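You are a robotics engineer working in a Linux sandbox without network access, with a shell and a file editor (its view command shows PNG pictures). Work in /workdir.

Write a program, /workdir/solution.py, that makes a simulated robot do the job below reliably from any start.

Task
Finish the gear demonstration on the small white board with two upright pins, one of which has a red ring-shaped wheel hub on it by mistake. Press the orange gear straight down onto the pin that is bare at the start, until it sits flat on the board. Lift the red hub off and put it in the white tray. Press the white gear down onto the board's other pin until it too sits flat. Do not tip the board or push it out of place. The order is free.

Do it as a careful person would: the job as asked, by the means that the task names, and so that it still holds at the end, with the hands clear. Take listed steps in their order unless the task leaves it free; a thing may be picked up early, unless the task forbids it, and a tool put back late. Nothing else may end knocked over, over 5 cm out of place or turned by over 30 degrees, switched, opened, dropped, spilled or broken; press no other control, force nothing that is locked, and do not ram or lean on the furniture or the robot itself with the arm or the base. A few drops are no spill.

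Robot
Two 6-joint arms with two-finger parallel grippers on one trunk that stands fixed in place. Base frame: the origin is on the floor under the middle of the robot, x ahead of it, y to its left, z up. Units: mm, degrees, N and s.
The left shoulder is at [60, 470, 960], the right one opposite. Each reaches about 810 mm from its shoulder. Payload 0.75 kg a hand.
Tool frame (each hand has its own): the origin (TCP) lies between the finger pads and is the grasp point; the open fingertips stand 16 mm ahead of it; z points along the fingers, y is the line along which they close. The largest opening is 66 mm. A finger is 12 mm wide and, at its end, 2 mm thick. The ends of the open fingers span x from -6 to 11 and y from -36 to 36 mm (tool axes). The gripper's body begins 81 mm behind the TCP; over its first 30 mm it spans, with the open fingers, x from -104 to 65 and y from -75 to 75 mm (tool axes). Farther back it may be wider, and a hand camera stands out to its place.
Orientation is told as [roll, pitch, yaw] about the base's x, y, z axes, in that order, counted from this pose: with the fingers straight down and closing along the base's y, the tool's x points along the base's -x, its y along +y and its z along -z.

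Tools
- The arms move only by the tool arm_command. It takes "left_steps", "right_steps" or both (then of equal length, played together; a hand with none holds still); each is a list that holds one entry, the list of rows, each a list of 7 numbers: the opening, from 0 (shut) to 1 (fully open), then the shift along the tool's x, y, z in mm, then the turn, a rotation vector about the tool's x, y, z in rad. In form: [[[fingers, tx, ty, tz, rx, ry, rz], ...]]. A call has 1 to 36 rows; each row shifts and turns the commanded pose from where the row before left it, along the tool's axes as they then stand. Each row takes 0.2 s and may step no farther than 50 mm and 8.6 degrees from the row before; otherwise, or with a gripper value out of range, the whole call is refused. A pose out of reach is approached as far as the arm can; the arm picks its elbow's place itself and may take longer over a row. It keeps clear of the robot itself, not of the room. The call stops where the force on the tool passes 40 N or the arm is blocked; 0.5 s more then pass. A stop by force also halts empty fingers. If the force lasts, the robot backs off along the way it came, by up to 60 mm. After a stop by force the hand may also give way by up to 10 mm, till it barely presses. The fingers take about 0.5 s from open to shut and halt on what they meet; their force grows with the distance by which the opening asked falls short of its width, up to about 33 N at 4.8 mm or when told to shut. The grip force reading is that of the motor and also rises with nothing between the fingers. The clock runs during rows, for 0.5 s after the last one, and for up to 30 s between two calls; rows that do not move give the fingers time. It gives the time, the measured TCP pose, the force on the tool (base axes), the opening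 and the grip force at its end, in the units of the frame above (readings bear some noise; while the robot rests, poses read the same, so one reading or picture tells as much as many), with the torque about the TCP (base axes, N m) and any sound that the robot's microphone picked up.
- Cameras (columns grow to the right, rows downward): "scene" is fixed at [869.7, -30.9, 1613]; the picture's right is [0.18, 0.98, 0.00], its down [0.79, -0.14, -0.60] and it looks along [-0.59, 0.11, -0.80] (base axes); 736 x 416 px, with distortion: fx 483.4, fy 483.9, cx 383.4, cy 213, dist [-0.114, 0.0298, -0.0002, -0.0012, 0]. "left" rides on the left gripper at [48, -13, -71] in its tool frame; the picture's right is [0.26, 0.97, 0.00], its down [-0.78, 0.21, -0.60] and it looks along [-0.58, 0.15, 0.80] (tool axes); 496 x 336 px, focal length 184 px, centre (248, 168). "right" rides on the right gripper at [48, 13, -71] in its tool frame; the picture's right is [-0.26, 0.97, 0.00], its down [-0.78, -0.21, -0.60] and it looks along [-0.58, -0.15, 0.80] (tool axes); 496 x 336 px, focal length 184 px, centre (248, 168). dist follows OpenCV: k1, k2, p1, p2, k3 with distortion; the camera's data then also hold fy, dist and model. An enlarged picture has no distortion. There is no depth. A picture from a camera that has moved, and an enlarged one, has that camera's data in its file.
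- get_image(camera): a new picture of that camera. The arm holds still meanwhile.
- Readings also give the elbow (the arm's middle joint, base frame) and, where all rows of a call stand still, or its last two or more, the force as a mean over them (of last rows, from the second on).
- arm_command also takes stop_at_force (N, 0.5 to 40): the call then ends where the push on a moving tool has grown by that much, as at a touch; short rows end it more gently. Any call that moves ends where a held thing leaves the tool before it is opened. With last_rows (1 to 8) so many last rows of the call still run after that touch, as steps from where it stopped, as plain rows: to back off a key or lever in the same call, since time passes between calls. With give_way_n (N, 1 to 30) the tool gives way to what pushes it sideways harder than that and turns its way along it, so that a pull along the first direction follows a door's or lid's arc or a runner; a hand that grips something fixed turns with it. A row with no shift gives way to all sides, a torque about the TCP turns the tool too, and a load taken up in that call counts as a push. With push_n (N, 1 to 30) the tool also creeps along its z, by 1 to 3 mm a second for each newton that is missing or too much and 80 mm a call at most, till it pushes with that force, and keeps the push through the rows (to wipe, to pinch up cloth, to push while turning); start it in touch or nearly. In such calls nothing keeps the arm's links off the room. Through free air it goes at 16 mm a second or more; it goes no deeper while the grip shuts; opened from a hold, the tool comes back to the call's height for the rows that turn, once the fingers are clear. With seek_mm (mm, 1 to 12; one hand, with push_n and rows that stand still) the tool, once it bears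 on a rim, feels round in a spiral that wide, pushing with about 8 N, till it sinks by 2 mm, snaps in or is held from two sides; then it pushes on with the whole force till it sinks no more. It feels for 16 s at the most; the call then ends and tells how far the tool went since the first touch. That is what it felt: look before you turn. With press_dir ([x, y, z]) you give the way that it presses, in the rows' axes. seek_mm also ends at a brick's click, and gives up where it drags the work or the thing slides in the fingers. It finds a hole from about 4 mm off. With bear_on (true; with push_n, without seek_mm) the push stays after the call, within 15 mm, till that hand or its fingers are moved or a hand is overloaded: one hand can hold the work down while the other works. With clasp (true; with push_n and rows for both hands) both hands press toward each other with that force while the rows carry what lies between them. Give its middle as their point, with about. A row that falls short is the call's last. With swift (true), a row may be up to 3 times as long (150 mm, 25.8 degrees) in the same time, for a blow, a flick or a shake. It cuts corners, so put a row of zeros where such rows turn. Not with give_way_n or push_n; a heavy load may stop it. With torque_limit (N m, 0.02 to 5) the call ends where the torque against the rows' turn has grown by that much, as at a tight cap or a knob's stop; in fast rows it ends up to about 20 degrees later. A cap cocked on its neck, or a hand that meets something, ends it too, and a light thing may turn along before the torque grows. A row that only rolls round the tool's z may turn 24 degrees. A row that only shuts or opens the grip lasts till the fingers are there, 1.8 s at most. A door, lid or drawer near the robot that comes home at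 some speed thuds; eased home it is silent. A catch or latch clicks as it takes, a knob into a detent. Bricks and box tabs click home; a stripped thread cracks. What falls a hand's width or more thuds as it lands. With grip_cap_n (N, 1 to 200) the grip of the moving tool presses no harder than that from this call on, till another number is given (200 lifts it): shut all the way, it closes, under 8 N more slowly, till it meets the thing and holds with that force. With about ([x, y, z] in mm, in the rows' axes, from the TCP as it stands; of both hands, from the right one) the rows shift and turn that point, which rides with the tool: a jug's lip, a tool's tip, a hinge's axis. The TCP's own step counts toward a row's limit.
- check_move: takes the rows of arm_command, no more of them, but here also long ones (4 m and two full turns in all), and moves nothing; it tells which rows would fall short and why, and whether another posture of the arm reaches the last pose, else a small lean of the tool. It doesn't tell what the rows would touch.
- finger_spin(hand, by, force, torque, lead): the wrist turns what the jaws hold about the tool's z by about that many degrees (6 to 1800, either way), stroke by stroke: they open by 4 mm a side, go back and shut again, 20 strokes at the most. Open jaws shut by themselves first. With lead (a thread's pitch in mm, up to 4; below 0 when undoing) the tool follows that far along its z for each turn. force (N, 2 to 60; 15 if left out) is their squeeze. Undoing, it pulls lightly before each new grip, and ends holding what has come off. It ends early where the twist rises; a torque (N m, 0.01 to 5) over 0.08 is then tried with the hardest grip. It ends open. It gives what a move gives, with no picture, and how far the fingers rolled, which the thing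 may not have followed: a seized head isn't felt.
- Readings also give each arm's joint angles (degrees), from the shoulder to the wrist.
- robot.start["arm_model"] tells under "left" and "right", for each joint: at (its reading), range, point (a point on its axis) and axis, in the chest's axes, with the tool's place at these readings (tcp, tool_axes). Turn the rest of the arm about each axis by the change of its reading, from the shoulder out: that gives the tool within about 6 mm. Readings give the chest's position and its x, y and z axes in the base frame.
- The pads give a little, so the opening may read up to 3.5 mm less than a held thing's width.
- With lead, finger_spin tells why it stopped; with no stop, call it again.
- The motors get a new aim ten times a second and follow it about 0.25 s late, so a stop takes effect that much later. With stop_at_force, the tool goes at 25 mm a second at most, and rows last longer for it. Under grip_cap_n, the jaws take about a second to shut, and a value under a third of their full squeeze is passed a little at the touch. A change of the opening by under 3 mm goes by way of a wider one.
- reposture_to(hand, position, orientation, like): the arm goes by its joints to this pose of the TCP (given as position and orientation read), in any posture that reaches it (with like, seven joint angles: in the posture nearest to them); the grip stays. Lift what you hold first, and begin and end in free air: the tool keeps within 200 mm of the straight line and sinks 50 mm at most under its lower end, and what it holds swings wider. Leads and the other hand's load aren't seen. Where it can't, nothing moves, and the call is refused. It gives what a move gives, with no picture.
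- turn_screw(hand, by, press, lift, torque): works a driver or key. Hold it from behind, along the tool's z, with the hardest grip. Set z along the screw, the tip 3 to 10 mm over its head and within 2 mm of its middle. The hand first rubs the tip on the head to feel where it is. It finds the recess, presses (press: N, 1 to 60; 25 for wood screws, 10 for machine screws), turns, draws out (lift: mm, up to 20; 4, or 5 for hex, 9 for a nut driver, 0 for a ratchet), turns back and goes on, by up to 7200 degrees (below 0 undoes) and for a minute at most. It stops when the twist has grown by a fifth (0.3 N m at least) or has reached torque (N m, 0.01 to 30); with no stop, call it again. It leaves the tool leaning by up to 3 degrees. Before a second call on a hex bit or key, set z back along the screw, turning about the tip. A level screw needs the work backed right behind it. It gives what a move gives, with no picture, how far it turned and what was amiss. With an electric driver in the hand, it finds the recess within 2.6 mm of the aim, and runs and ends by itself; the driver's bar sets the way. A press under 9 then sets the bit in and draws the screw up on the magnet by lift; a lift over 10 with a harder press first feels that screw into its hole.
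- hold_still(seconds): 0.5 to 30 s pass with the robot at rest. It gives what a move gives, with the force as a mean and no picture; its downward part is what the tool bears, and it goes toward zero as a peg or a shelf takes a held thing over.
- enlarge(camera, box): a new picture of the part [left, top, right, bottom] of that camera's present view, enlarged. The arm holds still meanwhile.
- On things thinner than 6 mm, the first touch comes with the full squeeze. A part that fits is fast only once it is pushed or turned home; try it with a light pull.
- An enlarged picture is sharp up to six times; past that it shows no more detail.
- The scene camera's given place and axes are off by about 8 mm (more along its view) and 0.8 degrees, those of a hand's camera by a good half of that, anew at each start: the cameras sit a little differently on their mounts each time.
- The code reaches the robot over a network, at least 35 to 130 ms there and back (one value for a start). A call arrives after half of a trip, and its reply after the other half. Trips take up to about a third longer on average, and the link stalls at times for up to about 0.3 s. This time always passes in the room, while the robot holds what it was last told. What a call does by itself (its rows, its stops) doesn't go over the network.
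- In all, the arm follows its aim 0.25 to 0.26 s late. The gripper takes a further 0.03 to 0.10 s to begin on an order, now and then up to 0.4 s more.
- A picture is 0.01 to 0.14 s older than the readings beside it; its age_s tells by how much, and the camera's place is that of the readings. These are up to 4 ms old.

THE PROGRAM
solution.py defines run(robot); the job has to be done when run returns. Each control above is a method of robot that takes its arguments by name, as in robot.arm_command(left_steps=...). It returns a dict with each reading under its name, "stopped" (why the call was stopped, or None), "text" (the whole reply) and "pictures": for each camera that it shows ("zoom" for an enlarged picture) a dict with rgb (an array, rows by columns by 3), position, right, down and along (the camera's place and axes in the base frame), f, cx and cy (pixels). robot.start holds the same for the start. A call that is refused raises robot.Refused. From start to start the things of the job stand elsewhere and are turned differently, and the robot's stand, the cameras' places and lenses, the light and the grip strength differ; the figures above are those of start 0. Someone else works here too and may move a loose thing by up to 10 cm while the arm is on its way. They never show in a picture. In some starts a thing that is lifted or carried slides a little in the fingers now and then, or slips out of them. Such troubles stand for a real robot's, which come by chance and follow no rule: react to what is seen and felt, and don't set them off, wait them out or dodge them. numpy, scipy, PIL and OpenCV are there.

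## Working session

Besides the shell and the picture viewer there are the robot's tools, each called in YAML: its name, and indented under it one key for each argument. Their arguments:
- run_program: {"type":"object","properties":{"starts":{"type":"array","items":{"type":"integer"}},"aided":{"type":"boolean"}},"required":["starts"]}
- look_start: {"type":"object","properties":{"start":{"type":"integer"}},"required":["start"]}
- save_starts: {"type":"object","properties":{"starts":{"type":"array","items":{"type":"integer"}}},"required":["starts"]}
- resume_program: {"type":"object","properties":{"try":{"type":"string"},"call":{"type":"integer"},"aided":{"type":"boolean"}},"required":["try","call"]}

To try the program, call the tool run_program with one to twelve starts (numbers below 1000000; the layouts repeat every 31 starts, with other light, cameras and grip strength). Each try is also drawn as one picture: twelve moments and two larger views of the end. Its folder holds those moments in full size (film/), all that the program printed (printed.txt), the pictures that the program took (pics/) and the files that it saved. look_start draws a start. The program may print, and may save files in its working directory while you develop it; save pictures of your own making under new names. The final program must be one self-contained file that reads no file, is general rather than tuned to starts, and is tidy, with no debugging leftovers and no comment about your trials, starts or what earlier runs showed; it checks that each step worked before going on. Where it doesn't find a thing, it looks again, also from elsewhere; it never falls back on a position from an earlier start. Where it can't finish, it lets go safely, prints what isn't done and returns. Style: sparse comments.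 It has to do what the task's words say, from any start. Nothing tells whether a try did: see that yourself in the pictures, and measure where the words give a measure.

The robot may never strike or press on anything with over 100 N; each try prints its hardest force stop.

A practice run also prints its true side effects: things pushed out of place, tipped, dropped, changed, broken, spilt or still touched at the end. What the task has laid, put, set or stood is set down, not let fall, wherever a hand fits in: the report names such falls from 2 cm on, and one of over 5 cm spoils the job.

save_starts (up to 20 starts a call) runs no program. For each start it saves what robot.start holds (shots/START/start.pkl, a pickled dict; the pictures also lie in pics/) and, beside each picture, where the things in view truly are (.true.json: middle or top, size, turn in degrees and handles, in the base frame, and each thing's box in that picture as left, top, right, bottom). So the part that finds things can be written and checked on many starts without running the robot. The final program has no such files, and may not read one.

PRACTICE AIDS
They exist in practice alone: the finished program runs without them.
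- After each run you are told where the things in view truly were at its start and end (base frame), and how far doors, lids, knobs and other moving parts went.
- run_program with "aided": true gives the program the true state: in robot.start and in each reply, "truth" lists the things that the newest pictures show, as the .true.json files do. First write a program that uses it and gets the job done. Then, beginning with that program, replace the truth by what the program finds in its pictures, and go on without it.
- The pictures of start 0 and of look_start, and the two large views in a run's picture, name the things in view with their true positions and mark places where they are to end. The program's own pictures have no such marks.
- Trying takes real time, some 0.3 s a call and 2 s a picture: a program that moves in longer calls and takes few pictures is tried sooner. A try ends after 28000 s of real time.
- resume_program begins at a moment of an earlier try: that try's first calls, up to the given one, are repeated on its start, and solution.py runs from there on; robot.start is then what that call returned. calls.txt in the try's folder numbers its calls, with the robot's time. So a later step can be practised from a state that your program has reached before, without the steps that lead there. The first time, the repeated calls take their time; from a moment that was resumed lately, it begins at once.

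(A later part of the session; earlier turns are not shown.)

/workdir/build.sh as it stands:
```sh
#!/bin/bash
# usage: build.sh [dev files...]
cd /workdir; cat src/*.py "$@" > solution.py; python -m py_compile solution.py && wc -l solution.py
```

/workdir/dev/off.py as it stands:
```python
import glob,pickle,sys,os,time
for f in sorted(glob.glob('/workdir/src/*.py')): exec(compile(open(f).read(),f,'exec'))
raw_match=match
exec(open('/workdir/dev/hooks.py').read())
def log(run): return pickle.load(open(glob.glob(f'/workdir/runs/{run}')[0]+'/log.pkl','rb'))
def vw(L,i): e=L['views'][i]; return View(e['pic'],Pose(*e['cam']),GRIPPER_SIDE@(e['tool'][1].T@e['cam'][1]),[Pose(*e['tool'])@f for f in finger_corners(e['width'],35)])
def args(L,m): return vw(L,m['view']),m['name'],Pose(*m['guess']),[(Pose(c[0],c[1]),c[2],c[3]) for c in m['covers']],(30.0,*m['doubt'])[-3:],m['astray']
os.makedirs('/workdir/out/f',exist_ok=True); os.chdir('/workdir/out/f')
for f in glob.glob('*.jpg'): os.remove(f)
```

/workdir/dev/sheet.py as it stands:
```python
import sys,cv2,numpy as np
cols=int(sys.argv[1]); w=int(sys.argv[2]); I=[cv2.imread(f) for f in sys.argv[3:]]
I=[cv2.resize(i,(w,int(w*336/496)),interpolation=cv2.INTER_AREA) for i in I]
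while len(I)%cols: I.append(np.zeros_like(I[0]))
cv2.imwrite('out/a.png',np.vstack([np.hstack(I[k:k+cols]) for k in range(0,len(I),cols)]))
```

```bash
cd /workdir && cat src/d_job.py; cat dev/hooks.py dev/drops.py
```

```text
# ---------------------------------------------------------------- the job

GEAR_PIN = {"orange": PIN_X[0], "white": PIN_X[1]}
DISCS = {"orange": (GEAR_TIP, GEAR_HEIGHT), "white": (GEAR_TIP, GEAR_HEIGHT), "hub": (HUB_RADIUS, HUB_HEIGHT)}
BOXES = {"board": (BOARD_HALF, BOARD_HEIGHT), "tray": (TRAY_HALF, TRAY_HEIGHT)}
SIZES = {**DISCS, **BOXES, "pin": (PIN_RADIUS, PIN_TOP)}
FLOORS = {"board": BOARD_HEIGHT, "tray": TRAY_FLOOR}
BODY = {"orange": GEAR_ROOT, "white": GEAR_ROOT, "hub": HUB_RADIUS}
PAD, TOE = np.array([3.5, 0.0, 14.0]), np.array([11.0, 0.0, 17.2])
BITE = 7.2
CARRY_Z = TABLE_Z + PIN_TOP + 13
LEANS, EASY_LEAN = range(10, 50, 5), 35
SIDE_VIEW = 36  # seen more nearly along the board, a held gear hides the board's end
PARKINGS = (0, 25, -20)
WORK_MIDDLE, WORK_HALF = (480, 0), (270, 560)
ATTEMPTS = 9


def grasp_pose(part, azimuth, lean, height=GEAR_HEIGHT):
    """The tool pose with the pads astride a disc and the fingertips just clear of what it lies on."""
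    R = attitude(azimuth, lean)
    t = -R @ PAD
    t[2] = height - BITE - (R @ TOE)[2]
    return Pose(part.t, rotation_onto(UP, part.R[:, 2])) @ Pose(t, R)


def at_height(pose, z):
    return Pose.flat(*pose.t[:2], z, pose.yaw)


class Job:
    def __init__(self, robot):
        self.robot = robot
        self.hands = [Hand(robot, "left"), Hand(robot, "right")]
        self.parts = {}
        self.table, self.scene_error = None, np.zeros(3)
        self.riding = {}
        self.fallen = set()
        self.bad_spots = []
        self.done = set()

    # ------------------------------------------------------------ where things are

    def note(self, name, pose):
        self.parts[name] = pose
        self.riding.pop(name, None)
        if name == "board":
            self.parts.update({rider: pose @ place for rider, place in self.riding.items()})
        elif name in DISCS:
            place = self.parts["board"].inverse() @ pose
            if all(abs(place.t[:2]) < BOARD_HALF) and place.t[2] > BOARD_HEIGHT / 2:
                self.riding[name] = place

    def goal(self, name):
        if name == "hub":
            return self.parts["tray"] @ Pose(TRAY_FLOOR * UP)
        return self.parts["board"] @ Pose((GEAR_PIN[name], 0, BOARD_HEIGHT))

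    def covers(self, hand, name):
        """The discs that may hide a part from a hand's camera."""
        poses = {other: hand.load if other == hand.holding else self.parts[other]
                 for other in DISCS if other != name and (other == hand.holding or other in self.riding)}
        covers = [(pose, DISCS[other][0] + 1, DISCS[other][1]) for other, pose in poses.items()]
        return covers + [(pose, BOSS_RADIUS, BOSS_HEIGHT) for other, pose in poses.items() if other != "hub"]

    def clearance(self, points, name, flare=0.0):
        """Distance of points at a part's underside from all other things, less a flare with their height."""
        room = np.full(len(points), 1000.0)
        pins = [("pin", self.parts["board"] @ Pose((x, 0, 0))) for x in PIN_X]
        for other, pose in [*self.parts.items(), *pins]:
            local = pose.inverse() @ points
            size, height = SIZES[other]
            if other not in BOXES:
                distance = np.hypot(local[:, 0], local[:, 1]) - size
            else:
                distance = np.linalg.norm(np.maximum(abs(local[:, :2]) - size, 0), axis=1)
                if other == "tray":
                    distance += np.maximum((size - abs(local[:, :2])).min(1) - 7, 0)
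            above = height - local[:, 2]
            if other != name:
                room = np.where(above > 2, np.minimum(room, distance - flare * above), room)
        return room

    def scene_plan(self):
        view = View(self.robot.get_image(camera="scene")["pictures"]["scene"])
        view.camera = view.camera.shifted(self.scene_error)
        return Plan(view, WORK_MIDDLE, WORK_HALF, TABLE_Z + 10)

    def overview(self, names):
        """Rough places from the scene camera; returns the names still to be seen."""
        plan = self.scene_plan()
        for index, name in enumerate(names):
            if not self.spot(plan, name):
                return names[index:]
        return []

    def box_under(self, point, margin=0.0):
        return [box for box in BOXES if box in self.parts
                and all(abs(self.parts[box].inverse() @ (*point[:2], TABLE_Z))[:2] < np.add(BOXES[box][0], margin))]

    def ground(self, point):
        return TABLE_Z + max([FLOORS[box] for box in self.box_under(point)], default=0)

    def spot(self, plan, name):
        """Take the likeliest place of a part in a plan as its rough pose."""
        known = self.parts.get(name)
        near = (known or self.parts["board"]).t if self.parts else plan.candidates("hub")[0][1:3]
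        best, least = None, 0.5 if name in BOXES else 0.6
        for sign in [name, "teeth"] if name == "white" else [name]:
            for score, x, y, yaw in plan.candidates(sign):
                distance = gap((x, y), near)
                score -= 0.3 * ramp(distance, 250, 450) if self.parts else distance > BOARD_HALF[0]
                mistaken = sign in ("white", *BOXES) and set(self.box_under((x, y), 10)) - {name}
                if score > least and not mistaken:
                    best, least = Pose.flat(x, y, TABLE_Z, yaw), score
        if best is None:
            return False
        if name in BOXES:
            ahead = known.yaw if known else heading(np.subtract(near[:2], best.t[:2]))
            best = at_height(best.spun(180 * (abs(wrap(best.yaw - ahead)) > 90)), TABLE_Z)
        else:
            best = at_height(best, self.ground(best.t))
        self.note(name, best)
        return True

    def survey(self):
        missing = ["board", "tray", *DISCS]
        for outward in PARKINGS:
            for hand in self.hands:
                self.park(hand, outward)
            missing = self.overview(missing)
            if not missing:
                break
        else:
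            raise Failure(f"could not find the {missing[0]}")
        footprints = [self.parts[name] @ corners(BOXES[name][0], 0) for name in BOXES]
        footprints += [ring(self.parts[name], BODY[name]) for name in DISCS]
        self.table = cv2.convexHull(np.vstack(footprints)[:, :2].astype(np.float32))

    def align_scene(self, hand):
        """Correct the scene camera's places by a close look at the board."""
        rough = self.parts["board"].t
        self.locate(hand, "board")
        if gap(rough, self.parts["board"].t) < 50:
            self.scene_error = (self.parts["board"].t - rough) * [1, 1, 0]
            self.table += self.scene_error[:2].astype(np.float32)
            for name in {"tray", *DISCS} - set(self.riding):
                self.parts[name] = self.parts[name].shifted(self.scene_error)
        self.see(hand, "hub")

    def extent(self, name):
        """Points around a part, for framing it."""
        if name in DISCS:
            return ring(self.parts[name], DISCS[name][0] + 13)
        half, height = BOXES[name]
        return self.parts[name] @ np.vstack([corners(np.add(half, 15), z) for z in (0, height)])

    def see(self, hand, name, view=None, astray=False, within=30.0):
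        """Measure a part that lies about where it is expected; what lies flat also levels the hand."""
        known, shared = self.parts[name], view is not None
        view = view or hand.zoom(self.extent(name))
        view.camera = hand.tool @ hand.mount
        doubt = (within, 3.0, 2.0) if hand.levelled else (within, 10.0, 4.0)
        fit = match(view, name, known, self.covers(hand, name), doubt, astray)
        pose = fit.pose
        if fit.quality < LIKELY or fit.spread > (5.0 if name == "tray" else 1.0) or not has_colour(view, name, pose):
            return False
        if hand.levelled:
            flat = pose.tilt < 3 and abs(pose.t[2] - known.t[2]) < 4 and known.tilt < 0.01
        else:
            flat = pose.tilt < 9 and name not in self.fallen
        if name == "tray":
            pose = at_height(pose, TABLE_Z)
        elif name == "board" or flat and not shared:
            pose = hand.relevel(pose, known)
        self.note(name, pose)
        return True

    def see_load(self, hand, view=None):
        """Measure how the held part sits in the fingers."""
        name = hand.holding
        if hand.width > 2 * BODY[name] - 12:
            view = view or hand.zoom(ring(hand.load, DISCS[name][0] + 12))
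            fit = match(view, name, hand.load, astray=True)
            needed = 0.5 if np.linalg.norm(fit.pose.t - hand.load.t) < 1.5 else LIKELY
            if fit.quality > needed and np.linalg.norm(hand.tool.inverse() @ fit.pose.t - PAD) < 25:
                hand.held = hand.tool.inverse() @ fit.pose
                return
        raise Failure(f"lost hold of the {name}")

    def hover(self, hand, name, aside=(0, 0)):
        """Go to where the camera sees a part between the fingers."""
        point = self.parts[name].t + [*aside, 0]
        azimuth = hand.azimuth(point)
        if hand.holding:
            lean = np.degrees(np.arccos(-hand.tool.R[2, 2]))
            pose = grasp_pose(Pose((*point[:2], CARRY_Z + 4)), azimuth, lean)
        else:
            pose = grasp_pose(Pose((*point[:2], max(point[2], TABLE_Z + BOARD_HEIGHT))), azimuth,
                              min(self.lean(hand, point), EASY_LEAN))
            close = name in DISCS and not any(aside)
            pose = pose @ Pose((0, 0, -50) if close else (20, 0, -110))
        self.travel(hand, hand.pulled_in(pose, EASY_REACH + 8))

    def search(self, hand, name, aside=(0, 0)):
        """Look for a part with the hand camera, at and around its last known place."""
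        self.hover(hand, name, aside)
        if not hand.calibrated and not hand.levelled:
            hand.calibrate()
        if not any(aside) and self.see(hand, name):
            return True
        for _ in range(2):
            height = TABLE_Z + SIZES[name][1]
            if not self.spot(Plan(hand.snapshot(), self.parts[name].t, (165, 165), height, self.covers(hand, name)), name):
                return False
            self.hover(hand, name)
            if self.see(hand, name, astray=name in DISCS):
                return True
        return False

    def locate(self, hand, name):
        """Find a part: where it was, else anywhere in the scene camera's view, else from around its place."""
        last = self.parts[name]
        if self.search(hand, name):
            return
        for outward in PARKINGS:
            for other in self.hands:
                if not other.holding:
                    self.park(other, outward)
            if not self.overview([name]) and self.search(hand, name):
                return
        for aside in ((70, 70), (70, -70), (-70, 70), (-70, -70)):
            self.note(name, last)
            if self.search(hand, name, aside):
                return
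        self.note(name, last)
        raise Failure(f"could not find the {name}")

    # ------------------------------------------------------------ moving about

    def travel(self, hand, pose):
        """Rise clear of everything, then go to a pose."""
        tool = hand.tool
        lift = CARRY_Z - (hand.load.t[2] if hand.holding else (tool @ TOE)[2])
        raised = hand.pulled_in(tool.shifted(lift * UP), LONGEST_REACH)
        stops = [raised] if lift > 4 and gap(tool.t, pose.t) > 6 else []
        hand.parked = None
        hand.move(*stops, pose, pace=20 if hand.holding else 30)

    def park(self, hand, outward=0):
        azimuth = (outward - 15) * np.sign(hand.shoulder[1])
        point = hand.shoulder + 270 * turn("z", azimuth)[:, 0]
        pose = Pose((*point[:2], TABLE_Z + 190), attitude(azimuth, 5))
        if hand.parked != outward:
            if hand.tool.t[2] < TABLE_Z + 100:
                self.travel(hand, hand.pulled_in(hand.tool.shifted(40 * UP - 60 * hand.tool.R[:, 2]), EASY_REACH))
            hand.move(pose, pace=40)
        hand.parked = outward

    def lean(self, hand, point, aside=0):
        """The least lean of the fingers with which a hand, turned aside, reaches a point."""
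        for lean in LEANS:
            pose = grasp_pose(Pose((*point[:2], CARRY_Z)), hand.azimuth(point) + aside, lean)
            if hand.stretch(pose) < EASY_REACH + max(lean - EASY_LEAN, 0):
                return lean
        return np.inf

    def roomiest(self, hand, name, poses, opening, penalties=0):
        """Of several tool poses at a part, one in reach that leaves room around the fingers."""
        def merit(pose):
            fingers = pose @ [[x, s * (opening / 2 + 3), TOE[2]] for x in (-4, TOE[0]) for s in (-1, 1)]
            fingers[:, 2] = (pose @ TOE)[2] + BITE - DISCS[name][1]
            stretch = hand.stretch(pose.shifted((CARRY_Z - fingers[0, 2]) * UP))
            aside = abs(wrap(heading(-pose.R[:, 0]) - hand.azimuth(pose.t)))
            return (min(self.clearance(fingers, name, 0.55).min(), 3) - 0.05 * aside
                    - 10 * max(stretch - EASY_REACH - 10, 0))
        return poses[np.argmax(np.subtract([merit(pose) for pose in poses], penalties))]

    def free_spot(self, name, hands):
        """A clear place on the table that the hands reach."""
        (left, low), (right, high) = self.table[:, 0].min(0), self.table[:, 0].max(0)
        points = np.array([(x, y, TABLE_Z) for x in np.arange(left, right, 10) for y in np.arange(low, high, 10)
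                           if cv2.pointPolygonTest(self.table, (float(x), float(y)), True) > 8
                           and all(gap((x, y), spot) > 50 for spot in self.bad_spots)])
        farthest = np.max([np.linalg.norm(points[:, :2] - hand.shoulder[:2], axis=1) for hand in hands], axis=0)
        merit = np.minimum(self.clearance(points, name), 62) - 0.02 * farthest - 0.5 * np.maximum(farthest - 645, 0)
        return Pose(points[merit.argmax()])

    # ------------------------------------------------------------ handling

    def pick(self, hand, name, lean):
        opening = 2 * BODY[name] + 12
        hand.opening = opening
        radial = hand.azimuth(self.parts[name].t)
        grasp = self.roomiest(hand, name, [grasp_pose(self.parts[name], radial + aside, lean, DISCS[name][1])
                                           for aside in range(-90, 91, 5)], opening)
        azimuth = heading(-grasp.R[:, 0])
        for _ in range(4):
            hand.settle(grasp.shifted(14 * UP))
            if not self.see(hand, name):
                raise Failure(f"the {name} is not where it was")
            grasp = grasp_pose(self.parts[name], azimuth, lean, DISCS[name][1])
            if gap(grasp.t, hand.tool.t) < 2 and np.linalg.norm(to_rotvec(grasp.R.T @ hand.tool.R)) < 0.025:
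                break
        else:
            raise Failure(f"could not line up with the {name}")
        hand.lower(hand.tool.t[2] - grasp.t[2], 4)
        if hand.tool.t[2] - grasp.t[2] > 0.7:
            hand.lower(min(hand.tool.t[2] - grasp.t[2], 3))
< truncated lines 312-377 >
... + sight)) < SIDE_VIEW) + 1.5 * sum(abs(wrap(yaw - other)) < 15 for other in tried)
                     for yaw in yaws]
        return (self.pose_over(hand, self.goal(name), yaws + board.yaw, penalties) @ hand.held).yaw - board.yaw

    def thread(self, hand, yaw):
        """Steer the held gear over its pin and lower it; tells whether the pin went in."""
        name, pin_top = hand.holding, TABLE_Z + PIN_TOP
        nudges = [0.0, 0.8, -0.8]  # along the line of sight, where the camera is least sure

        def over_pin(z):
            gear = self.goal(name) @ Pose.flat(0, 0, z - TABLE_Z - BOARD_HEIGHT, yaw)
            return (gear @ hand.held.inverse()).shifted(nudges[0] * hand.tool.R[:, 0] * [1, 1, 0])

        self.travel(hand, over_pin(CARRY_Z))
        for look in range(18):
            before = self.goal(name).t - hand.rise * UP
            if not self.see_over(hand, "board"):
                break
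            jump = np.linalg.norm(self.goal(name).t - hand.rise * UP - before)
            miss = (over_pin(pin_top) @ hand.held.t - hand.load.t)[:2]
            height = hand.load.t[2] - pin_top
            if np.hypot(*miss) < min(0.6 + 0.04 * look, 0.9) and hand.load.tilt < 1.2 and height < 5.5 and jump < 2.5:
                hand.lower(max(height, -3) + 5, aside=miss)
                if hand.load.t[2] < pin_top - 2.2:
                    return True
                del nudges[0]
            if hand.load.t[2] < pin_top + 1.2:
                hand.move(hand.tool.shifted((pin_top + 5 - hand.load.t[2]) * UP), pace=4, free=False)
            if not nudges:
                break
            if jump > 12:
                self.travel(hand, over_pin(CARRY_Z))
            else:
                hand.settle(over_pin(pin_top + (6 if height > 9 else 3.2)))
        return False

    def mount(self, hand):
        """Line the held gear's bore up with its pin and press it down onto the board."""
        name, tried = hand.holding, []
        for _ in range(5):
            board, yaw = self.parts["board"], self.mounting_yaw(hand, tried)
            if self.thread(hand, yaw):
                break
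            self.locate(hand, "board")
            if gap(board.t, self.parts["board"].t) < 15:
                tried.append(yaw)
        else:
            raise Failure(f"the {name} gear did not find its pin")
        seat = self.goal(name).t
        hand.lower(hand.load.t[2] - seat[2] + 1.5, aside=(seat - hand.load.t)[:2])
        for _ in range(2):
            if hand.load.t[2] - seat[2] > 0.7:
                hand.lower(2)
        self.note(name, at_height(self.release(hand), seat[2]))

    def put_in_tray(self, hand):
        self.travel(hand, self.pose_over(hand, self.goal("hub")).shifted((CARRY_Z - TABLE_Z) * UP))
        if not self.see_over(hand, "tray"):
            self.locate(hand, "tray")
        self.set_down(hand, self.goal("hub"))

    def in_place(self, name):
        place = self.goal(name).inverse() @ self.parts[name]
        if name == "hub":
            return all(abs(place.t[:2]) < np.subtract(TRAY_HALF, HUB_RADIUS - 3)) and place.t[2] < 7 and place.tilt < 9
        return gap(place.t, (0, 0)) < 8 and place.t[2] < 3.5 and place.tilt < 4

    def check(self, hand, name):
        """Look whether a part is where it belongs, if possible with both in one picture."""
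        box = "tray" if name == "hub" else "board"
        for _ in range(2):
            self.hover(hand, box)
            view = hand.zoom(self.extent(box))
            if self.see(hand, box, view) and self.see(hand, name, view):
                break
            self.locate(hand, box)
            self.locate(hand, name)
        return self.in_place(name)

    def route(self, hand, name):
        """The lean with which a hand takes a part, and whether it goes all the way to the goal."""
        aside = SIDE_VIEW * (name == "white")
        there = {other: self.lean(other, self.goal(name).t, aside) for other in self.hands}
        here = self.lean(hand, self.parts[name].t)
        if max(here, there[hand]) <= max(min(there.values()), EASY_LEAN):
            return max(here, there[hand]), True
        return max(here, self.lean(hand, self.free_spot(name, self.hands).t)), False

    def choose(self, name, present=None):
        """The hand for a part; one that is already there is kept if it does nearly as well."""
        def cost(hand):
            lean, direct = self.route(hand, name)
            return lean + 100 * (not direct) - 6 * (hand is present), gap(hand.shoulder, self.parts[name].t)
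        return min(self.hands, key=cost)

    def let_go(self, hand):
        """After a mishap: put down what is still held and get clear."""
        name = hand.holding
        if name and hand.width > 2 * BODY[name] - 12 and hand.load.t[2] > self.parts[name].t[2] + 5:
            for _ in range(3):
                with suppress(Failure):
                    self.set_down(hand, self.free_spot(name, [hand]))
                    break
        if hand.holding:
            self.note(name, at_height(hand.load, self.ground(hand.load.t)))
            self.fallen.add(name)
            hand.holding = None
        with suppress(Failure):
            hand.grip(FULL_OPENING)
        with suppress(Failure):
            lift = max(CARRY_Z - (hand.tool @ TOE)[2], 0)
            hand.move(hand.pulled_in(hand.tool.shifted(lift * UP), LONGEST_REACH), pace=10)

    def approach(self, hand, name):
        for other in self.hands:
            if other is not hand:
                self.park(other)
        if not any(other.levelled for other in self.hands):
            self.align_scene(hand)
        self.locate(hand, name)

    def carry(self, hand, name):
        """Take a part to its goal, or to where the other hand reaches it; tells whether it is in place."""
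        near = gap(self.parts[name].t, self.goal(name).t) < (TRAY_HALF[0] if name == "hub" else BODY[name])
        if near and self.check(hand, name):
            return True
        lean, direct = self.route(hand, name)
        if lean == np.inf:
            raise Failure(f"the {name} or its place is out of reach")
        self.pick(hand, name, lean)
        if not direct:
            self.set_down(hand, self.free_spot(name, self.hands))
            return False
        if name == "hub":
            self.put_in_tray(hand)
        else:
            self.mount(hand)
        return self.check(hand, name)

    def bring(self, name):
        trouble = f"the {name} does not stay in place"
        for _ in range(ATTEMPTS):
            hand = self.choose(name)
            try:
                self.approach(hand, name)
                better = self.choose(name, hand)
                if better is not hand:
                    hand = better
                    self.approach(hand, name)
                if self.carry(hand, name):
                    self.note(name, at_height(self.parts[name], self.goal(name).t[2]))
                    self.done.add(name)
                    return
            except Failure as failure:
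                trouble = failure
                self.let_go(hand)
        raise Failure(trouble)

    def review(self):
        """With the hands clear, strike off what the scene camera shows away from its place."""
        for hand in self.hands:
            self.park(hand)
        plan = self.scene_plan()
        for name, box in (("orange", "board"), ("hub", "tray")):
            part, under = plan.candidates(name)[0], plan.candidates(box)[0]
            if min(part[0], under[0]) > 0.7 and gap(part[1:3], under[1:3]) > max(BOXES[box][0]) - 15:
                self.done.discard(name)


def run(robot):
    job = Job(robot)
    steps = {"orange": "the orange gear is not on its pin", "hub": "the red hub is not in the tray",
             "white": "the white gear is not on its pin"}
    try:
        job.survey()
        for again in (False, True):
            if again:
                job.review()
            for name in steps:
                if name not in job.done:
                    job.bring(name)
    except (Failure, robot.Refused) as failure:
        print("Gave up:", failure)
    for hand in job.hands:
        with suppress(Failure, robot.Refused):
            if hand.holding:
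                job.let_go(hand)
            job.park(hand)
    missing = [text for name, text in steps.items() if name not in job.done]
    print("Not done: " + "; ".join(missing) if missing else "Done: both gears sit on their pins, the hub is in the tray.")


# ================= dev hooks
import pickle, os, time as _time, traceback
np.set_printoptions(precision=2, suppress=True, linewidth=200)
LOG = []
_n = [0]
_T = [0.0]
_out = []
def say(*a):
    _out.append(f'{_T[0]:6.1f} ' + ' '.join(map(str, a)))
def P(pose):
    return f"{np.round(pose.t,2)} yaw {pose.yaw:.1f} tilt {pose.tilt:.2f}"
def dump(view, shape, pose, tag, covers=()):
    img = cv2.resize(np.clip(view.rgb, 0, 255).astype(np.uint8)[..., ::-1], None, fx=2, fy=2)
    for sh, po in zip(shape, pose) if isinstance(shape, list) else [(shape, pose)]:
        for u in view.outline(sh, po, covers)[1]:
            cv2.circle(img, tuple(int(round((c + .5) * 2 * 4 - 2)) for c in u), 5, (0, 160, 0), -1, cv2.LINE_AA, 2)
    _n[0] += 1
    cv2.putText(img, f'{_n[0]} {tag}', (5, 34), 0, 1.2, (255, 0, 255), 2)
    cv2.imwrite(f'fit{_n[0]:03d}.jpg', img, [cv2.IMWRITE_JPEG_QUALITY, 80])
_match = match
def match(view, name, guess, covers=(), doubt=(30.0, 3.0, 2.0), astray=False):
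    t = _time.process_time()
    f = _match(view, name, guess, covers, doubt, astray)
    t = _time.process_time() - t
    dump(view, KINDS[name][0], f.pose, f'{name} {f.quality:.2f}', covers)
    MATCHES.append(dict(n=_n[0], view=getattr(view, 'index', None), name=name, guess=(guess.t, guess.R), covers=[(c[0].t, c[0].R, c[1], c[2]) for c in covers], doubt=doubt, astray=astray, fit=(f.pose.t, f.pose.R), q=f.quality))
    say(f'  #{_n[0]} {name} q {f.quality:.2f} s {f.spread:.2f}', P(f.pose), 'd', np.round(f.pose.t - guess.t, 1), f'{t:.1f}s')
    return f
MATCHES = []
_take = Arm.take
def take(self, reply):
    _T[0] = reply['time']; _take(self, reply)
Arm.take = take
_send = Arm.send
def send(self, commands):
    try:
        _send(self, commands)
    finally:
        say(f'     {self.side[0]} n{len(commands)} tool', np.round(self.tool.t, 1), 'cmd-read', np.round(self.command.t - self.read.t, 1), 'F', self.force, 'w', self.width)
Arm.send = send
LAGS = []
_follow = Arm.follow
def follow(self, path, free=True):
    _follow(self, path, free)
    if free: LAGS.append((self.side, self.joints.copy(), self.solve(self.command, self.joints) - self.joints, self.play.copy(), path[-1] - self.joints))
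Arm.follow = follow
def _wrapmove(n):
    f = getattr(Arm, n)
    def g(self, *t, **o):
        f(self, *t, **o)
        _out[-1] += f' {n} err {np.round(self.tool.t - t[-1].t, 2)} {np.round(np.degrees(to_rotvec(self.tool.R @ t[-1].R.T)), 1)}'
    setattr(Arm, n, g)
_wrapmove('move'); _wrapmove('settle')
_view = Hand.view
def view(self, picture):
    v = _view(self, picture)
    v.index = len(LOG)
    LOG.append(dict(pic=picture, cam=(v.camera.t, v.camera.R), tool=(self.tool.t, self.tool.R), side=self.side, width=self.width))
    return v
Hand.view = view
def _fmt(x):
    return x.side if isinstance(x, Arm) else P(x) if isinstance(x, Pose) else x if isinstance(x, (str, int, float, list, bool)) else ''
def _trace(cls, n, after=None):
    f = getattr(cls, n)
    def g(self, *a, **k):
        if not after: say(n.upper(), *[_fmt(x) for x in a])
        try:
            r = f(self, *a, **k)
        except Failure as e:
            say('!! FAIL in', n, e); raise
        if after: say(*after(self, r, *a))
        return r
    setattr(cls, n, g)
for _x in 'bring locate pick set_down mount put_in_tray let_go release check overview thread review search'.split(): _trace(Job, _x)
_trace(Hand, 'calibrate', lambda s, r: ('calibrate', s.side, s.calibrated, s.mount.t - s.given_mount.t))
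_trace(Job, 'spot', lambda s, r, plan, name: ('  spot', name, r, P(s.parts[name]) if r else '', np.round([c[0] for c in plan.candidates(name)], 2)))
_trace(Job, 'see_over', lambda s, r, h, box: ('  OVER', box, r, 'load-goal', (s.goal(h.holding).inverse() @ h.load).t, f'tilt {h.load.tilt:.2f} held', h.held.t, f'rise {h.rise:.1f}', np.degrees(to_rotvec(h.level))))
_trace(Job, 'in_place', lambda s, r, name: ('  in_place', name, r, P(s.goal(name).inverse() @ s.parts[name])))
def save_log():
    pickle.dump(dict(views=LOG, matches=MATCHES, lags=LAGS), open('log.pkl', 'wb'))
    open('trace.txt', 'w').write('\n'.join(_out) + '\n')
_last = {}
def truth(reply):
    T = reply.get('truth') or []
    T = T.get('things', []) if isinstance(T, dict) else T
    for t in T:
        if t['name'] in ('gear board', 'sorting tray', 'wheel hub', 'bored gear'):
            k = t['name']; v = (*t['centre'], t['yaw'], t.get('tilt'))
            if k == 'bored gear':
                if v not in _last.setdefault(k, [])[-2:]: _last[k].append(v); say('       TRUE gear', v)
            elif _last.get(k) != v:
                _last[k] = v; say('       TRUE', k, v)
class Spy:
    def __init__(self, r): self.r = r; truth(r.start)
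    def __getattr__(self, n):
        f = getattr(self.r, n)
        if n not in ('arm_command', 'get_image', 'enlarge'): return f
        def g(**k):
            reply = f(**k); truth(reply)
            for w in ('thud', 'click', 'slip', 'left the', 'sound'):
                if w in reply.get('text', ''): say('!! TEXT', reply['text'][-300:].replace('\n', ' | ')); break
            return reply
        return g
_run = run
def run(robot):
    robot = Spy(robot)
    try:
        _run(robot)
    except Exception:
        say(traceback.format_exc()); print(traceback.format_exc()[-600:])
    finally:
        save_log()
        print(*[l for l in _out if "!!" in l and "TEXT" not in l][:0], sep='\n')

# ---- practice only: open my own fingers part-way through a carry
_rng = None
_left = {'orange': 1, 'hub': 1, 'white': 2}
_follow2 = Arm.follow
def follow2(self, path, free=True):
    global _rng
    if _rng is None: _rng = np.random.default_rng(int(abs(self.robot.start['left_wrist_force'][0] * 1000 + self.robot.start['right_position'][0] * 77)))
    name = getattr(self, 'holding', None)
    if name and _left[name] and self.width > 30 and gap(self.read.t, self.forward(path[-1])[0].t) > 30 and _rng.random() < 0.85:
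        _left[name] -= 1
        end = self.forward(path[-1])[0]
        away = _rng.uniform(3, 75)
        mid = between(end, self.read, 1.0)[:int(away)][-1]
        _follow2(self, [j for j in path if gap(self.forward(j)[0].t, end.t) > away] + [self.solve(mid, path[-1])] * 2, free)
        self.grip(62, 3); self.grip(0, 5); self.width = 0
        self.move(self.tool.shifted([*_rng.uniform(-22, 22, 2), 0]))
        say('!! DROP', name, int(away))
        raise Failure('dropped')
    _follow2(self, path, free)
Arm.follow = follow2
```

```bash
cd /workdir && sed -n 305,382p src/d_job.py; cat dev/rep.py dev/ev.py dev/t_survey.py; ls runs | tail
```

```text
            if gap(grasp.t, hand.tool.t) < 2 and np.linalg.norm(to_rotvec(grasp.R.T @ hand.tool.R)) < 0.025:
                break
        else:
            raise Failure(f"could not line up with the {name}")
        hand.lower(hand.tool.t[2] - grasp.t[2], 4)
        if hand.tool.t[2] - grasp.t[2] > 0.7:
            hand.lower(min(hand.tool.t[2] - grasp.t[2], 3))
        if hand.tool.t[2] - grasp.t[2] > 2.5:
            raise Failure(f"the fingers met something beside the {name}")
        hand.holding, hand.held = name, hand.tool.inverse() @ self.parts[name]
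        hand.grip(0, 5)
        if abs(hand.width + 1.5 - 2 * BODY[name]) > 4:
            raise Failure(f"the grip on the {name} is wrong")
        self.riding.pop(name, None)
        self.fallen.discard(name)
        hand.move(hand.tool.shifted((CARRY_Z - hand.load.t[2]) * UP), pace=8)
        self.see_load(hand)

    def pose_over(self, hand, place, yaws=range(0, 360, 5), penalties=0):
        """The best tool pose that lays the held part at a place, turned to one of the yaws."""
        poses = [Pose(place.t, turn("z", yaw)) @ hand.held.inverse() for yaw in yaws]
        return self.roomiest(hand, hand.holding, poses, 2 * BODY[hand.holding] + 7, penalties)

    def release(self, hand):
        name, load = hand.holding, hand.load
        hand.relax()
        hand.grip(2 * BODY[name] + 7)
        hand.holding = None
        hand.move(hand.tool.shifted(22 * UP), pace=6)
        hand.opening = FULL_OPENING
        return load

    def set_down(self, hand, place):
        """Lower the held part onto a level surface and let go once that bears it."""
        name = hand.holding
        yaw = (self.pose_over(hand, place) @ hand.held).yaw
        self.travel(hand, Pose.flat(*place.t[:2], CARRY_Z, yaw) @ hand.held.inverse())
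        self.see_load(hand)
        hand.move(Pose.flat(*place.t[:2], place.t[2] + 6, yaw) @ hand.held.inverse(), pace=6, free=False)
        for _ in range(5):
            before = hand.tool.t[2]
            depth = np.clip(hand.load.t[2] - place.t[2] + 1, 3, 7)
            hand.lower(depth)
            if before - hand.tool.t[2] < 1.2:
                break
        if abs(hand.load.t[2] - place.t[2]) > 10:
            self.bad_spots.append(place.t)
            raise Failure(f"no level place for the {name}")
        self.note(name, at_height(self.release(hand), place.t[2]))

    def see_over(self, hand, box):
        """Measure the held part and the board or tray under it in one picture."""
        view = hand.zoom(np.vstack([self.extent(box), ring(hand.load, GEAR_TIP + 5)]))
        self.see_load(hand, view)
        for gear in self.mounted():
            # A gear is surer to find than the plain edges of the board, so it leads the search.
            if box == "board" and self.see(hand, gear, view):
                self.parts[box] = self.parts[box].shifted((self.parts[gear].t - self.goal(gear).t) * [1, 1, 0])
                self.note(gear, self.parts[gear])
                return self.see(hand, box, view, within=0.95)
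        return self.see(hand, box, view)

    def mounted(self):
        return [gear for gear in GEAR_PIN if gear in self.done]

    def mounting_yaw(self, hand, tried):
        """A yaw of the held gear on the board at which its teeth mesh, best with the board's end in view."""
        name, board = hand.holding, self.parts["board"]
        yaws = np.arange(0, 360, 5)
        for gear in self.mounted():
            yaws = board.yaw - self.parts[gear].yaw + (np.arange(TEETH) + 0.5) * 360 / TEETH
        sight = heading(-(hand.held.inverse() @ hand.mount.t)) - heading([GEAR_PIN[name], 0])
        penalties = [3 * (abs(wrap(yaw + sight)) < SIDE_VIEW) + 1.5 * sum(abs(wrap(yaw - other)) < 15 for other in tried)
                     for yaw in yaws]
        return (self.pose_over(hand, self.goal(name), yaws + board.yaw, penalties) @ hand.held).yaw - board.yaw

    def thread(self, hand, yaw):
        """Steer the held gear over its pin and lower it; tells whether the pin went in."""
import sys,glob,re
for run in sorted(glob.glob('/workdir/runs/'+sys.argv[1]),key=lambda r:int(r.split('start')[1])):
    if not glob.glob(run+'/trace.txt'): continue
    L=open(run+'/trace.txt').read().split('\n')
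    print('==',run[14:],L[-2][:7],'pics',sum('#' in l for l in L))
    phase='';pend=[];out=[];n=0;low=[];slow=0
    for l in L:
        m=re.match(r' *([\d.]+) ([A-Z_]{3,}) ?(.*)',l)
        if m and m[2] in('PICK','MOUNT','SET_DOWN','RELEASE','CHECK','LET_GO','BRING'):
            if n: out.append(f'{phase}:{n}looks'); n=0
            phase=m[2]+'@'+m[1]
            if m[2] in('PICK',): out.append('['+m[3].replace('left','L').replace('right','R')+']')
            if m[2]=='LET_GO': out.append(phase)
        if 'OVER' in l and 'OVERV' not in l: n+=1
        if 'OVER' in l and 'False' in l: out.append('OVERFALSE@'+l.split()[0])
        if 'TRUE gear board' in l: out.append(phase.split('@')[0][:4]+l.split('board')[1].replace('.0','').replace(' ','').replace('913,','')+'@'+l.split()[0])
        if '!!' in l or 'Error' in l: out.append(l.strip()[:120])
        if ' spot ' in l and float(l.split()[0])>8: out.append('spot@'+l.split()[0]+l.split()[2])
        m=re.search(r'#(\d+) (\w+) q ([\d.]+).* ([\d.]+)s$',l)
        if m:
            slow+=float(m[4])
            if float(m[3])<0.76: low.append(f'#{m[1]}{m[2][0]}{m[3]}')
    print('  ',' '.join(out)); print('   low',' '.join(low[:25]),f'cpu {slow:.0f}')
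import sys,glob,re
for run in sorted(glob.glob('/workdir/runs/'+sys.argv[1])):
    if not glob.glob(run+'/trace.txt'): continue
    print('==',run[14:]); L=open(run+'/trace.txt').read().split('\n'); out=[]; last=''
    for i,l in enumerate(L):
        t=l.split()[0] if l.strip() else ''
        if '!! DROP' in l or ('!! FAIL' in l and 'dropped' not in l): out.append('\n  '+' '.join(l.split())[:90])
        elif 'TRUE gear board' in l: out.append('B'+l.split('board')[1].replace('.0','').replace(' ','').replace('913,',''))
        elif ' spot ' in l and float(t)>8: out.append(f'spot-{l.split()[2]}-{l.split()[3]}')
        elif re.search(r' (PICK|MOUNT|SET_DOWN|OVERVIEW|THREAD)',l): out.append(l.split()[1].lower()+'@'+t)
        elif 'in_place' in l: out.append('inplace-'+l.split()[3])
        else:
            m=re.search(r'#(\d+) (\w+) q ([\d.]+).*tilt ([\d.]+).* ([\d.]+)s$',l)
            if m and (float(m[3])<0.72 or float(m[4])>6 or float(m[5])>4): out.append(f'#{m[1]}{m[2][0]}{m[3]}/t{float(m[4]):.0f}/{float(m[5]):.0f}s')
    print(' '.join(out))
import sys,json,pickle,time,glob
for f in sorted(glob.glob('/workdir/src/*.py')): exec(compile(open(f).read(),f,'exec'))
class R:
    @staticmethod
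    def get_image(camera): return R.start
o=[]
for s in range(31):
    t=json.load(open(f'/workdir/shots/{s}/pics/000_scene.true.json'))['things']
    R.start=pickle.load(open(f'/workdir/shots/{s}/start.pkl','rb'))
    g=sorted([x['centre'] for x in t if x['name']=='bored gear'],key=lambda c:c[1]); D={x['name']:x.get('centre',x.get('top')) for x in t}
    T=dict(orange=g[0],white=g[1],hub=D['wheel hub'],board=D['gear board'],tray=D['white sorting tray'])
    J=Job(R); m=J.overview(["board","tray",*DISCS])
    e=J.parts['board'].t-np.array(T['board'])
    o.append(f"{s}:{m or ''} {np.hypot(*e[:2]):.0f} y{J.parts['board'].yaw:.0f} "+','.join(f"{gap(J.parts[k].t-e,T[k]):.0f}" for k in J.parts if k!='board')+' '+''.join(r[0] for r in J.riding))
print(' | '.join(o))
018_start104
018_start107
018_start108
018_start109
019_start102
019_start104
019_start109
020_start111
020_start112
020_start113
```

```bash
cd /workdir && ./build.sh dev/hooks.py && time python dev/t_survey.py 2>&1 | tail -40
```

```text
1400 solution.py
0: 3 y0 4,2,2,6 h | 1: 13 y0 4,4,2,7 h | 2: 17 y0 4,5,5,8 h | 3: 29 y0 5,3,2,7 h | 4: 16 y0 25,5,3,17 h | 5: 4 y0 2,3,5,3 h | 6: 2 y0 10,3,4,8 h | 7: 14 y0 7,2,2,5 h | 8: 9 y0 13,2,2,8 h | 9: 14 y0 6,6,2,4 h | 10: 10 y0 10,3,1,5 h | 11: 2 y0 8,3,1,5 h | 12: 16 y0 9,2,2,8 h | 13: 5 y0 8,0,3,4 h | 14: 13 y0 0,4,4,5 h | 15: 9 y0 7,1,4,7 h | 16: 7 y0 4,1,5,6 h | 17: 23 y0 5,5,3,10 h | 18: 7 y0 11,1,13,15 h | 19: 7 y0 10,2,7,12 h | 20: 16 y0 3,3,7,8 h | 21: 16 y0 11,3,1,6 h | 22: 40 y0 7,5,9,9 h | 23: 5 y0 13,2,2,3 h | 24: 15 y0 15,1,1,9 h | 25: 10 y0 6,3,1,7 h | 26: 14 y0 16,3,4,13 h | 27: 12 y0 3,1,6,6 h | 28: 12 y0 9,2,2,7 h | 29: 29 y0 16,2,2,6 h | 30: 8 y0 8,2,4,6 h
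real	0m59.121s
user	0m58.276s
sys	0m0.771s
```

run_program:
  starts: [102,114]
  aided: true

```text
start 102: the program ran to its end; ended at 189 s after 116 calls; force stops 0; side effects: none; picture: runs/021_start102/film.png
truly, at the start (base frame, mm): bored gear middle [391.0, 66.0, 904.0], turned 146.0 degrees; first gear pin top [516.0, 170.0, 908.0], turned -90.0 degrees; wheel hub middle [574.0, 166.0, 913.0], turned 0.0 degrees; white sorting tray top [536.0, -70.0, 903.0], turned 0.0 degrees; bored gear middle [552.0, 259.0, 904.0], turned -112.0 degrees; second gear pin top [574.0, 170.0, 908.0], turned -90.0 degrees; gear board middle [546.0, 170.0, 913.0], turned 0.0 degrees; sorting tray middle [536.0, -70.0, 911.0], turned 0.0 degrees; second island drawer middle [436.0, 351.0, 784.0], slid to 0.0 (shut 0.0, open 312.0); glue stick middle [590.0, 450.0, 948.0], turned 0.0 degrees; third island drawer middle [436.0, -233.0, 784.0], slid to 0.0 (shut 0.0, open 312.0); printed cube middle [716.0, 120.0, 914.0], turned 25.0 degrees; hex driver middle [690.0, 470.0, 910.0], turned 80.0 degrees; second pull-out board middle [478.0, 351.0, 681.0], slid to 0.0 (shut 0.0, open 300.0)
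truly, at the end (base frame, mm): bored gear middle [514.0, 169.0, 912.0], turned 164.0 degrees; first gear pin top [515.0, 169.0, 908.0], turned -91.0 degrees; wheel hub middle [533.0, -71.0, 908.0], turned -40.0 degrees; white sorting tray top [536.0, -70.0, 903.0], turned 0.0 degrees; bored gear middle [573.0, 169.0, 912.0], turned -69.0 degrees; second gear pin top [573.0, 169.0, 908.0], turned -91.0 degrees; glue stick middle [590.0, 450.0, 948.0], turned 0.0 degrees; white printer model dial middle [615.0, -475.0, 940.0], turned to -0.0 degrees (shut 0.0, open 60.0); third island drawer middle [436.0, -233.0, 784.0], slid to 0.0 (shut 0.0, open 312.0); gear board middle [545.0, 169.0, 913.0], turned -1.0 degrees; hex driver middle [690.0, 470.0, 910.0], turned 80.0 degrees; white printer bed carriage middle [673.0, -625.0, 1021.0], slid to -0.0 (shut -50.0, open 30.0); white printer build plate middle [673.0, -625.0, 1057.0], turned -90.0 degrees; sorting tray middle [536.0, -70.0, 911.0], turned 0.0 degrees
truly, parts that move: second island drawer slides from 0 (shut) to 312 (open) mm: 0 at the start, 0 to 0 on the way, 0 at the end; third island drawer slides from 0 (shut) to 312 (open) mm: 0 at the start, 0 to 0 on the way, 0 at the end; second pull-out board slides from 0 (shut) to 300 (open) mm: 0 at the start, 0 to 0 on the way, 0 at the end; white printer model dial turns from 0 (shut) to 60 (open) degrees: -0 at the start, -0 to -0 on the way, -0 at the end; white printer bed carriage slides from -50 (shut) to 30 (open) mm: -0 at the start, -0 to -0 on the way, -0 at the end; wheel hub rib slides from 0 (shut) to 2 (open) mm: -0 at the start, -0 to -0 on the way, -0 at the end; third pull-out board slides from 0 (shut) to 300 (open) mm: 0 at the start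, 0 to 0 on the way, 0 at the end
Done: both gears sit on their pins, the hub is in the tray.

start 114: the program ran to its end; ended at 141 s after 92 calls; force stops 0; side effects: none; picture: runs/021_start114/film.png
truly, at the start (base frame, mm): bored gear middle [345.0, 19.0, 904.0], turned 6.0 degrees; first gear pin top [450.0, 135.0, 908.0], turned -90.0 degrees; wheel hub middle [508.0, 131.0, 913.0], turned 0.0 degrees; white sorting tray top [470.0, -105.0, 903.0], turned 0.0 degrees; bored gear middle [344.0, 251.0, 904.0], turned 18.0 degrees; second gear pin top [508.0, 135.0, 908.0], turned -90.0 degrees; gear board middle [480.0, 135.0, 913.0], turned 0.0 degrees; sorting tray middle [470.0, -105.0, 911.0], turned 0.0 degrees; second island drawer middle [436.0, 351.0, 784.0], slid to 0.0 (shut 0.0, open 312.0); glue stick middle [590.0, 450.0, 948.0], turned 0.0 degrees; third island drawer middle [436.0, -233.0, 784.0], slid to 0.0 (shut 0.0, open 312.0); printed cube middle [650.0, 85.0, 914.0], turned 25.0 degrees; hex driver middle [690.0, 470.0, 910.0], turned 80.0 degrees; second pull-out board middle [478.0, 351.0, 681.0], slid to 0.0 (shut 0.0, open 300.0)
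truly, at the end (base frame, mm): bored gear middle [449.0, 133.0, 912.0], turned 22.0 degrees; first gear pin top [450.0, 134.0, 908.0], turned -90.0 degrees; wheel hub middle [471.0, -105.0, 908.0], turned -41.0 degrees; white sorting tray top [470.0, -105.0, 903.0], turned 0.0 degrees; bored gear middle [508.0, 133.0, 912.0], turned 18.0 degrees; second gear pin top [508.0, 134.0, 908.0], turned -90.0 degrees; glue stick middle [590.0, 450.0, 948.0], turned 0.0 degrees; white printer model dial middle [615.0, -475.0, 940.0], turned to -0.0 degrees (shut 0.0, open 60.0); gear board middle [480.0, 134.0, 913.0], turned 0.0 degrees; third island drawer middle [436.0, -233.0, 784.0], slid to 0.0 (shut 0.0, open 312.0); sorting tray middle [470.0, -105.0, 911.0], turned 0.0 degrees; hex driver middle [690.0, 470.0, 910.0], turned 80.0 degrees; white printer bed carriage middle [673.0, -625.0, 1021.0], slid to -0.0 (shut -50.0, open 30.0); white printer build plate middle [673.0, -625.0, 1057.0], turned -90.0 degrees; white printer gantry middle [658.0, -625.0, 1232.0], slid to -0.0 (shut -100.0, open 10.0)
truly, parts that move: second island drawer slides from 0 (shut) to 312 (open) mm: 0 at the start, 0 to 0 on the way, 0 at the end; third island drawer slides from 0 (shut) to 312 (open) mm: 0 at the start, 0 to 0 on the way, 0 at the end; second pull-out board slides from 0 (shut) to 300 (open) mm: 0 at the start, 0 to 0 on the way, 0 at the end; white printer model dial turns from 0 (shut) to 60 (open) degrees: -0 at the start, -0 to -0 on the way, -0 at the end; white printer bed carriage slides from -50 (shut) to 30 (open) mm: -0 at the start, -0 to -0 on the way, -0 at the end; white printer gantry slides from -100 (shut) to 10 (open) mm: -0 at the start, -0 to -0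 on the way, -0 at the end; wheel hub rib slides from 0 (shut) to 2 (open) mm: -0 at the start, -0 to -0 on the way, -0 at the end; third pull-out board slides from 0 (shut) to 300 (open) mm: 0 at the start, 0 to 0 on the way, 0 at the end
Done: both gears sit on their pins, the hub is in the tray.
```

```bash
cd /workdir && python dev/rep.py '021*'; python dev/ev.py '021*'
```

```text
== 021_start102  189.0  pics 62
   (546,170,0,0)@0.0 [L orange 10] MOUNT@28.0:6looks RELE(545,170,0,0)@56.5 [L hub 20] [R hub 25] PICK@94.5:1looks [L white 20] MOUN(544,170,0,0)@176.3 MOUNT@139.1:8looks RELE(545,169,-1,0)@178.3
   low  cpu 21
== 021_start114  140.5  pics 39
   (480,135,0,0)@0.0 [L orange 10] MOUN(480,134,0,0)@38.4 MOUNT@26.0:3looks [L hub 10] [R hub 10] PICK@76.7:1looks [L white 10] MOUNT@113.1:3looks
   low #31b0.73 #34b0.70 #37b0.69 cpu 14
== 021_start102
B(546,170,0,0) overview@4.5 pick@18.1 mount@28.0 thread@28.0 B(545,170,0,0) inplace-True pick@62.6 set_down@74.0 pick@94.5 set_down@109.4 inplace-True pick@129.0 mount@139.1 thread@139.1 B(544,170,0,0) B(545,169,-1,0) inplace-True
== 021_start114
B(480,135,0,0) overview@4.5 pick@16.4 mount@26.0 thread@26.0 B(480,134,0,0) inplace-True pick@48.3 set_down@56.5 pick@76.7 set_down@88.1 inplace-True pick@104.8 mount@113.1 thread@113.1 #34b0.70/t0/3s #37b0.69/t0/2s inplace-True
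```

View /workdir/runs/021_start102/film.png

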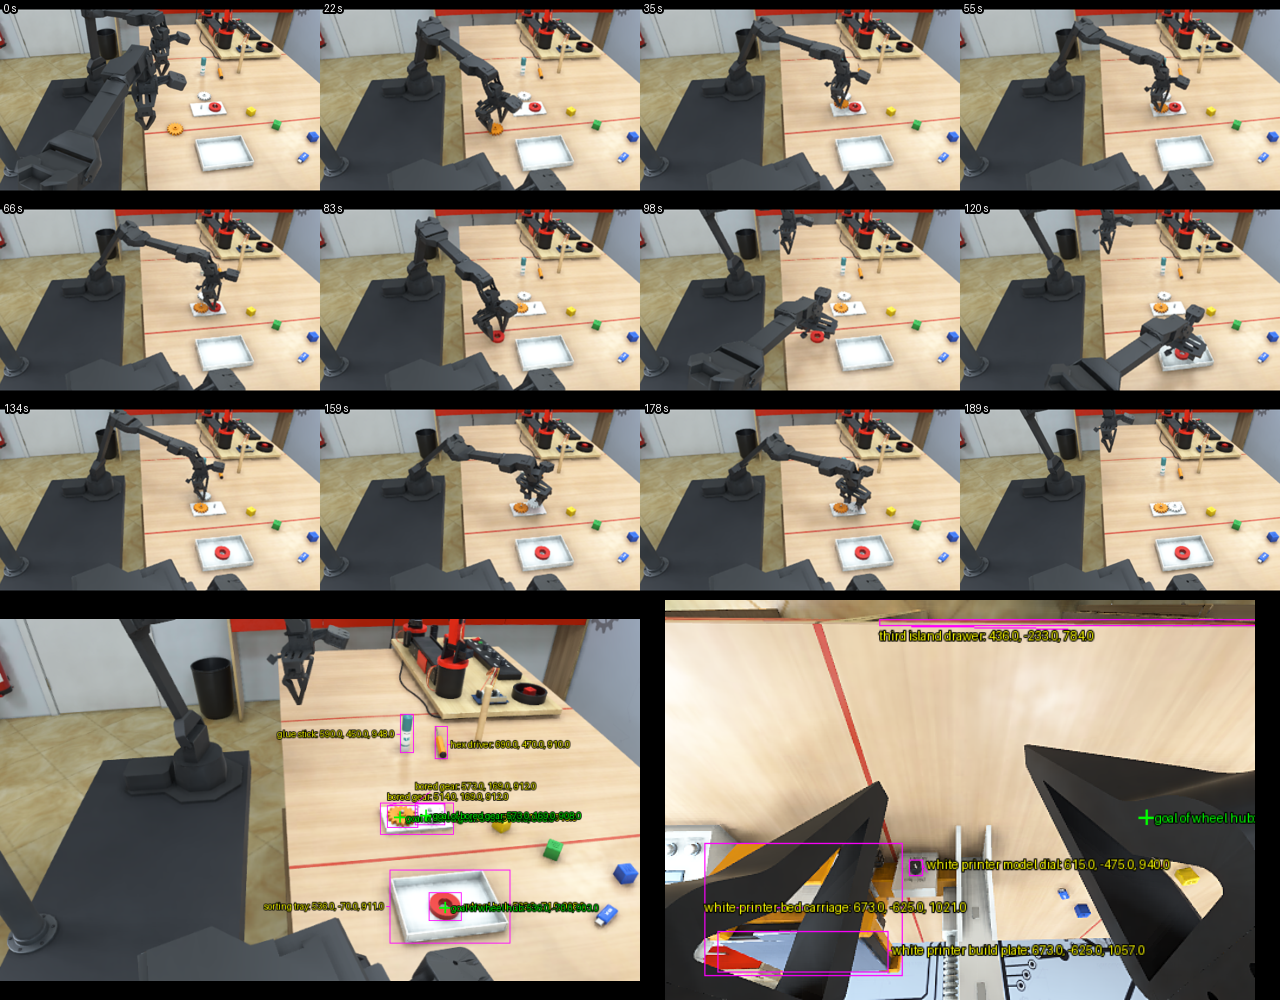

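```bash
cd /workdir && cat dev/t_good.py; python dev/t_good.py 021_start114:31,34,37,38; ls out/f; python dev/sheet.py 2 800 $(ls -t out/f/*.jpg | head -4 | sort)
```

```text
exec(open('/workdir/dev/off.py').read())
k=0
for a in sys.argv[1:]:
    run,ns=a.split(':'); G=log(run); M={m['n']:m for m in G['matches']}
    for n in ns.split(','):
        A=args(G,M[int(n)]); f=raw_match(*A); v=A[0].by_warmth() if A[1]=='board' else A[0]
        pts,px,nm=v.outline(KINDS[A[1]][0],f.pose,A[3],3.5); w=max(1.5,0.4*v.scale(f.pose.t)); mi,st,al=find_edges(v,px,nm,w)
        thr=max(3,0.1*np.percentile(st,75)); print(run,n,f'q {f.quality:.2f}',len(st),'pct',np.percentile(st,[10,25,50,75,90]),'thr',thr)
        img=cv2.resize(np.clip(A[0].rgb,0,255).astype(np.uint8)[...,::-1],None,fx=2,fy=2)
        for u,m,s,l in zip(px,mi,st,al):
            c=(255,0,0) if s<=thr else (0,0,255) if abs(m)>max(.6,.4*w) else (255,0,255) if not l else (0,160,0)
            cv2.circle(img,(int(u[0]*2+1),int(u[1]*2+1)),2,c,-1)
        k+=1; cv2.putText(img,f'{run} {n} {f.quality:.2f}',(5,30),0,1,(255,0,255),2); cv2.imwrite(f'g{k:02d}.jpg',img)
021_start114 31 q 0.73 94 pct [30.08 39.82 44.15 48.06 51.3 ] thr 4.806166
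021_start114 34 q 0.70 89 pct [34.1  40.17 44.72 48.64 53.41] thr 4.8642254
021_start114 37 q 0.69 88 pct [33.03 40.49 43.11 48.05 51.77] thr 4.8045473
021_start114 38 q 1.00 250 pct [35.19 38.8  41.14 44.02 46.78] thr 4.402373
g01.jpg
g02.jpg
g03.jpg
g04.jpg
```

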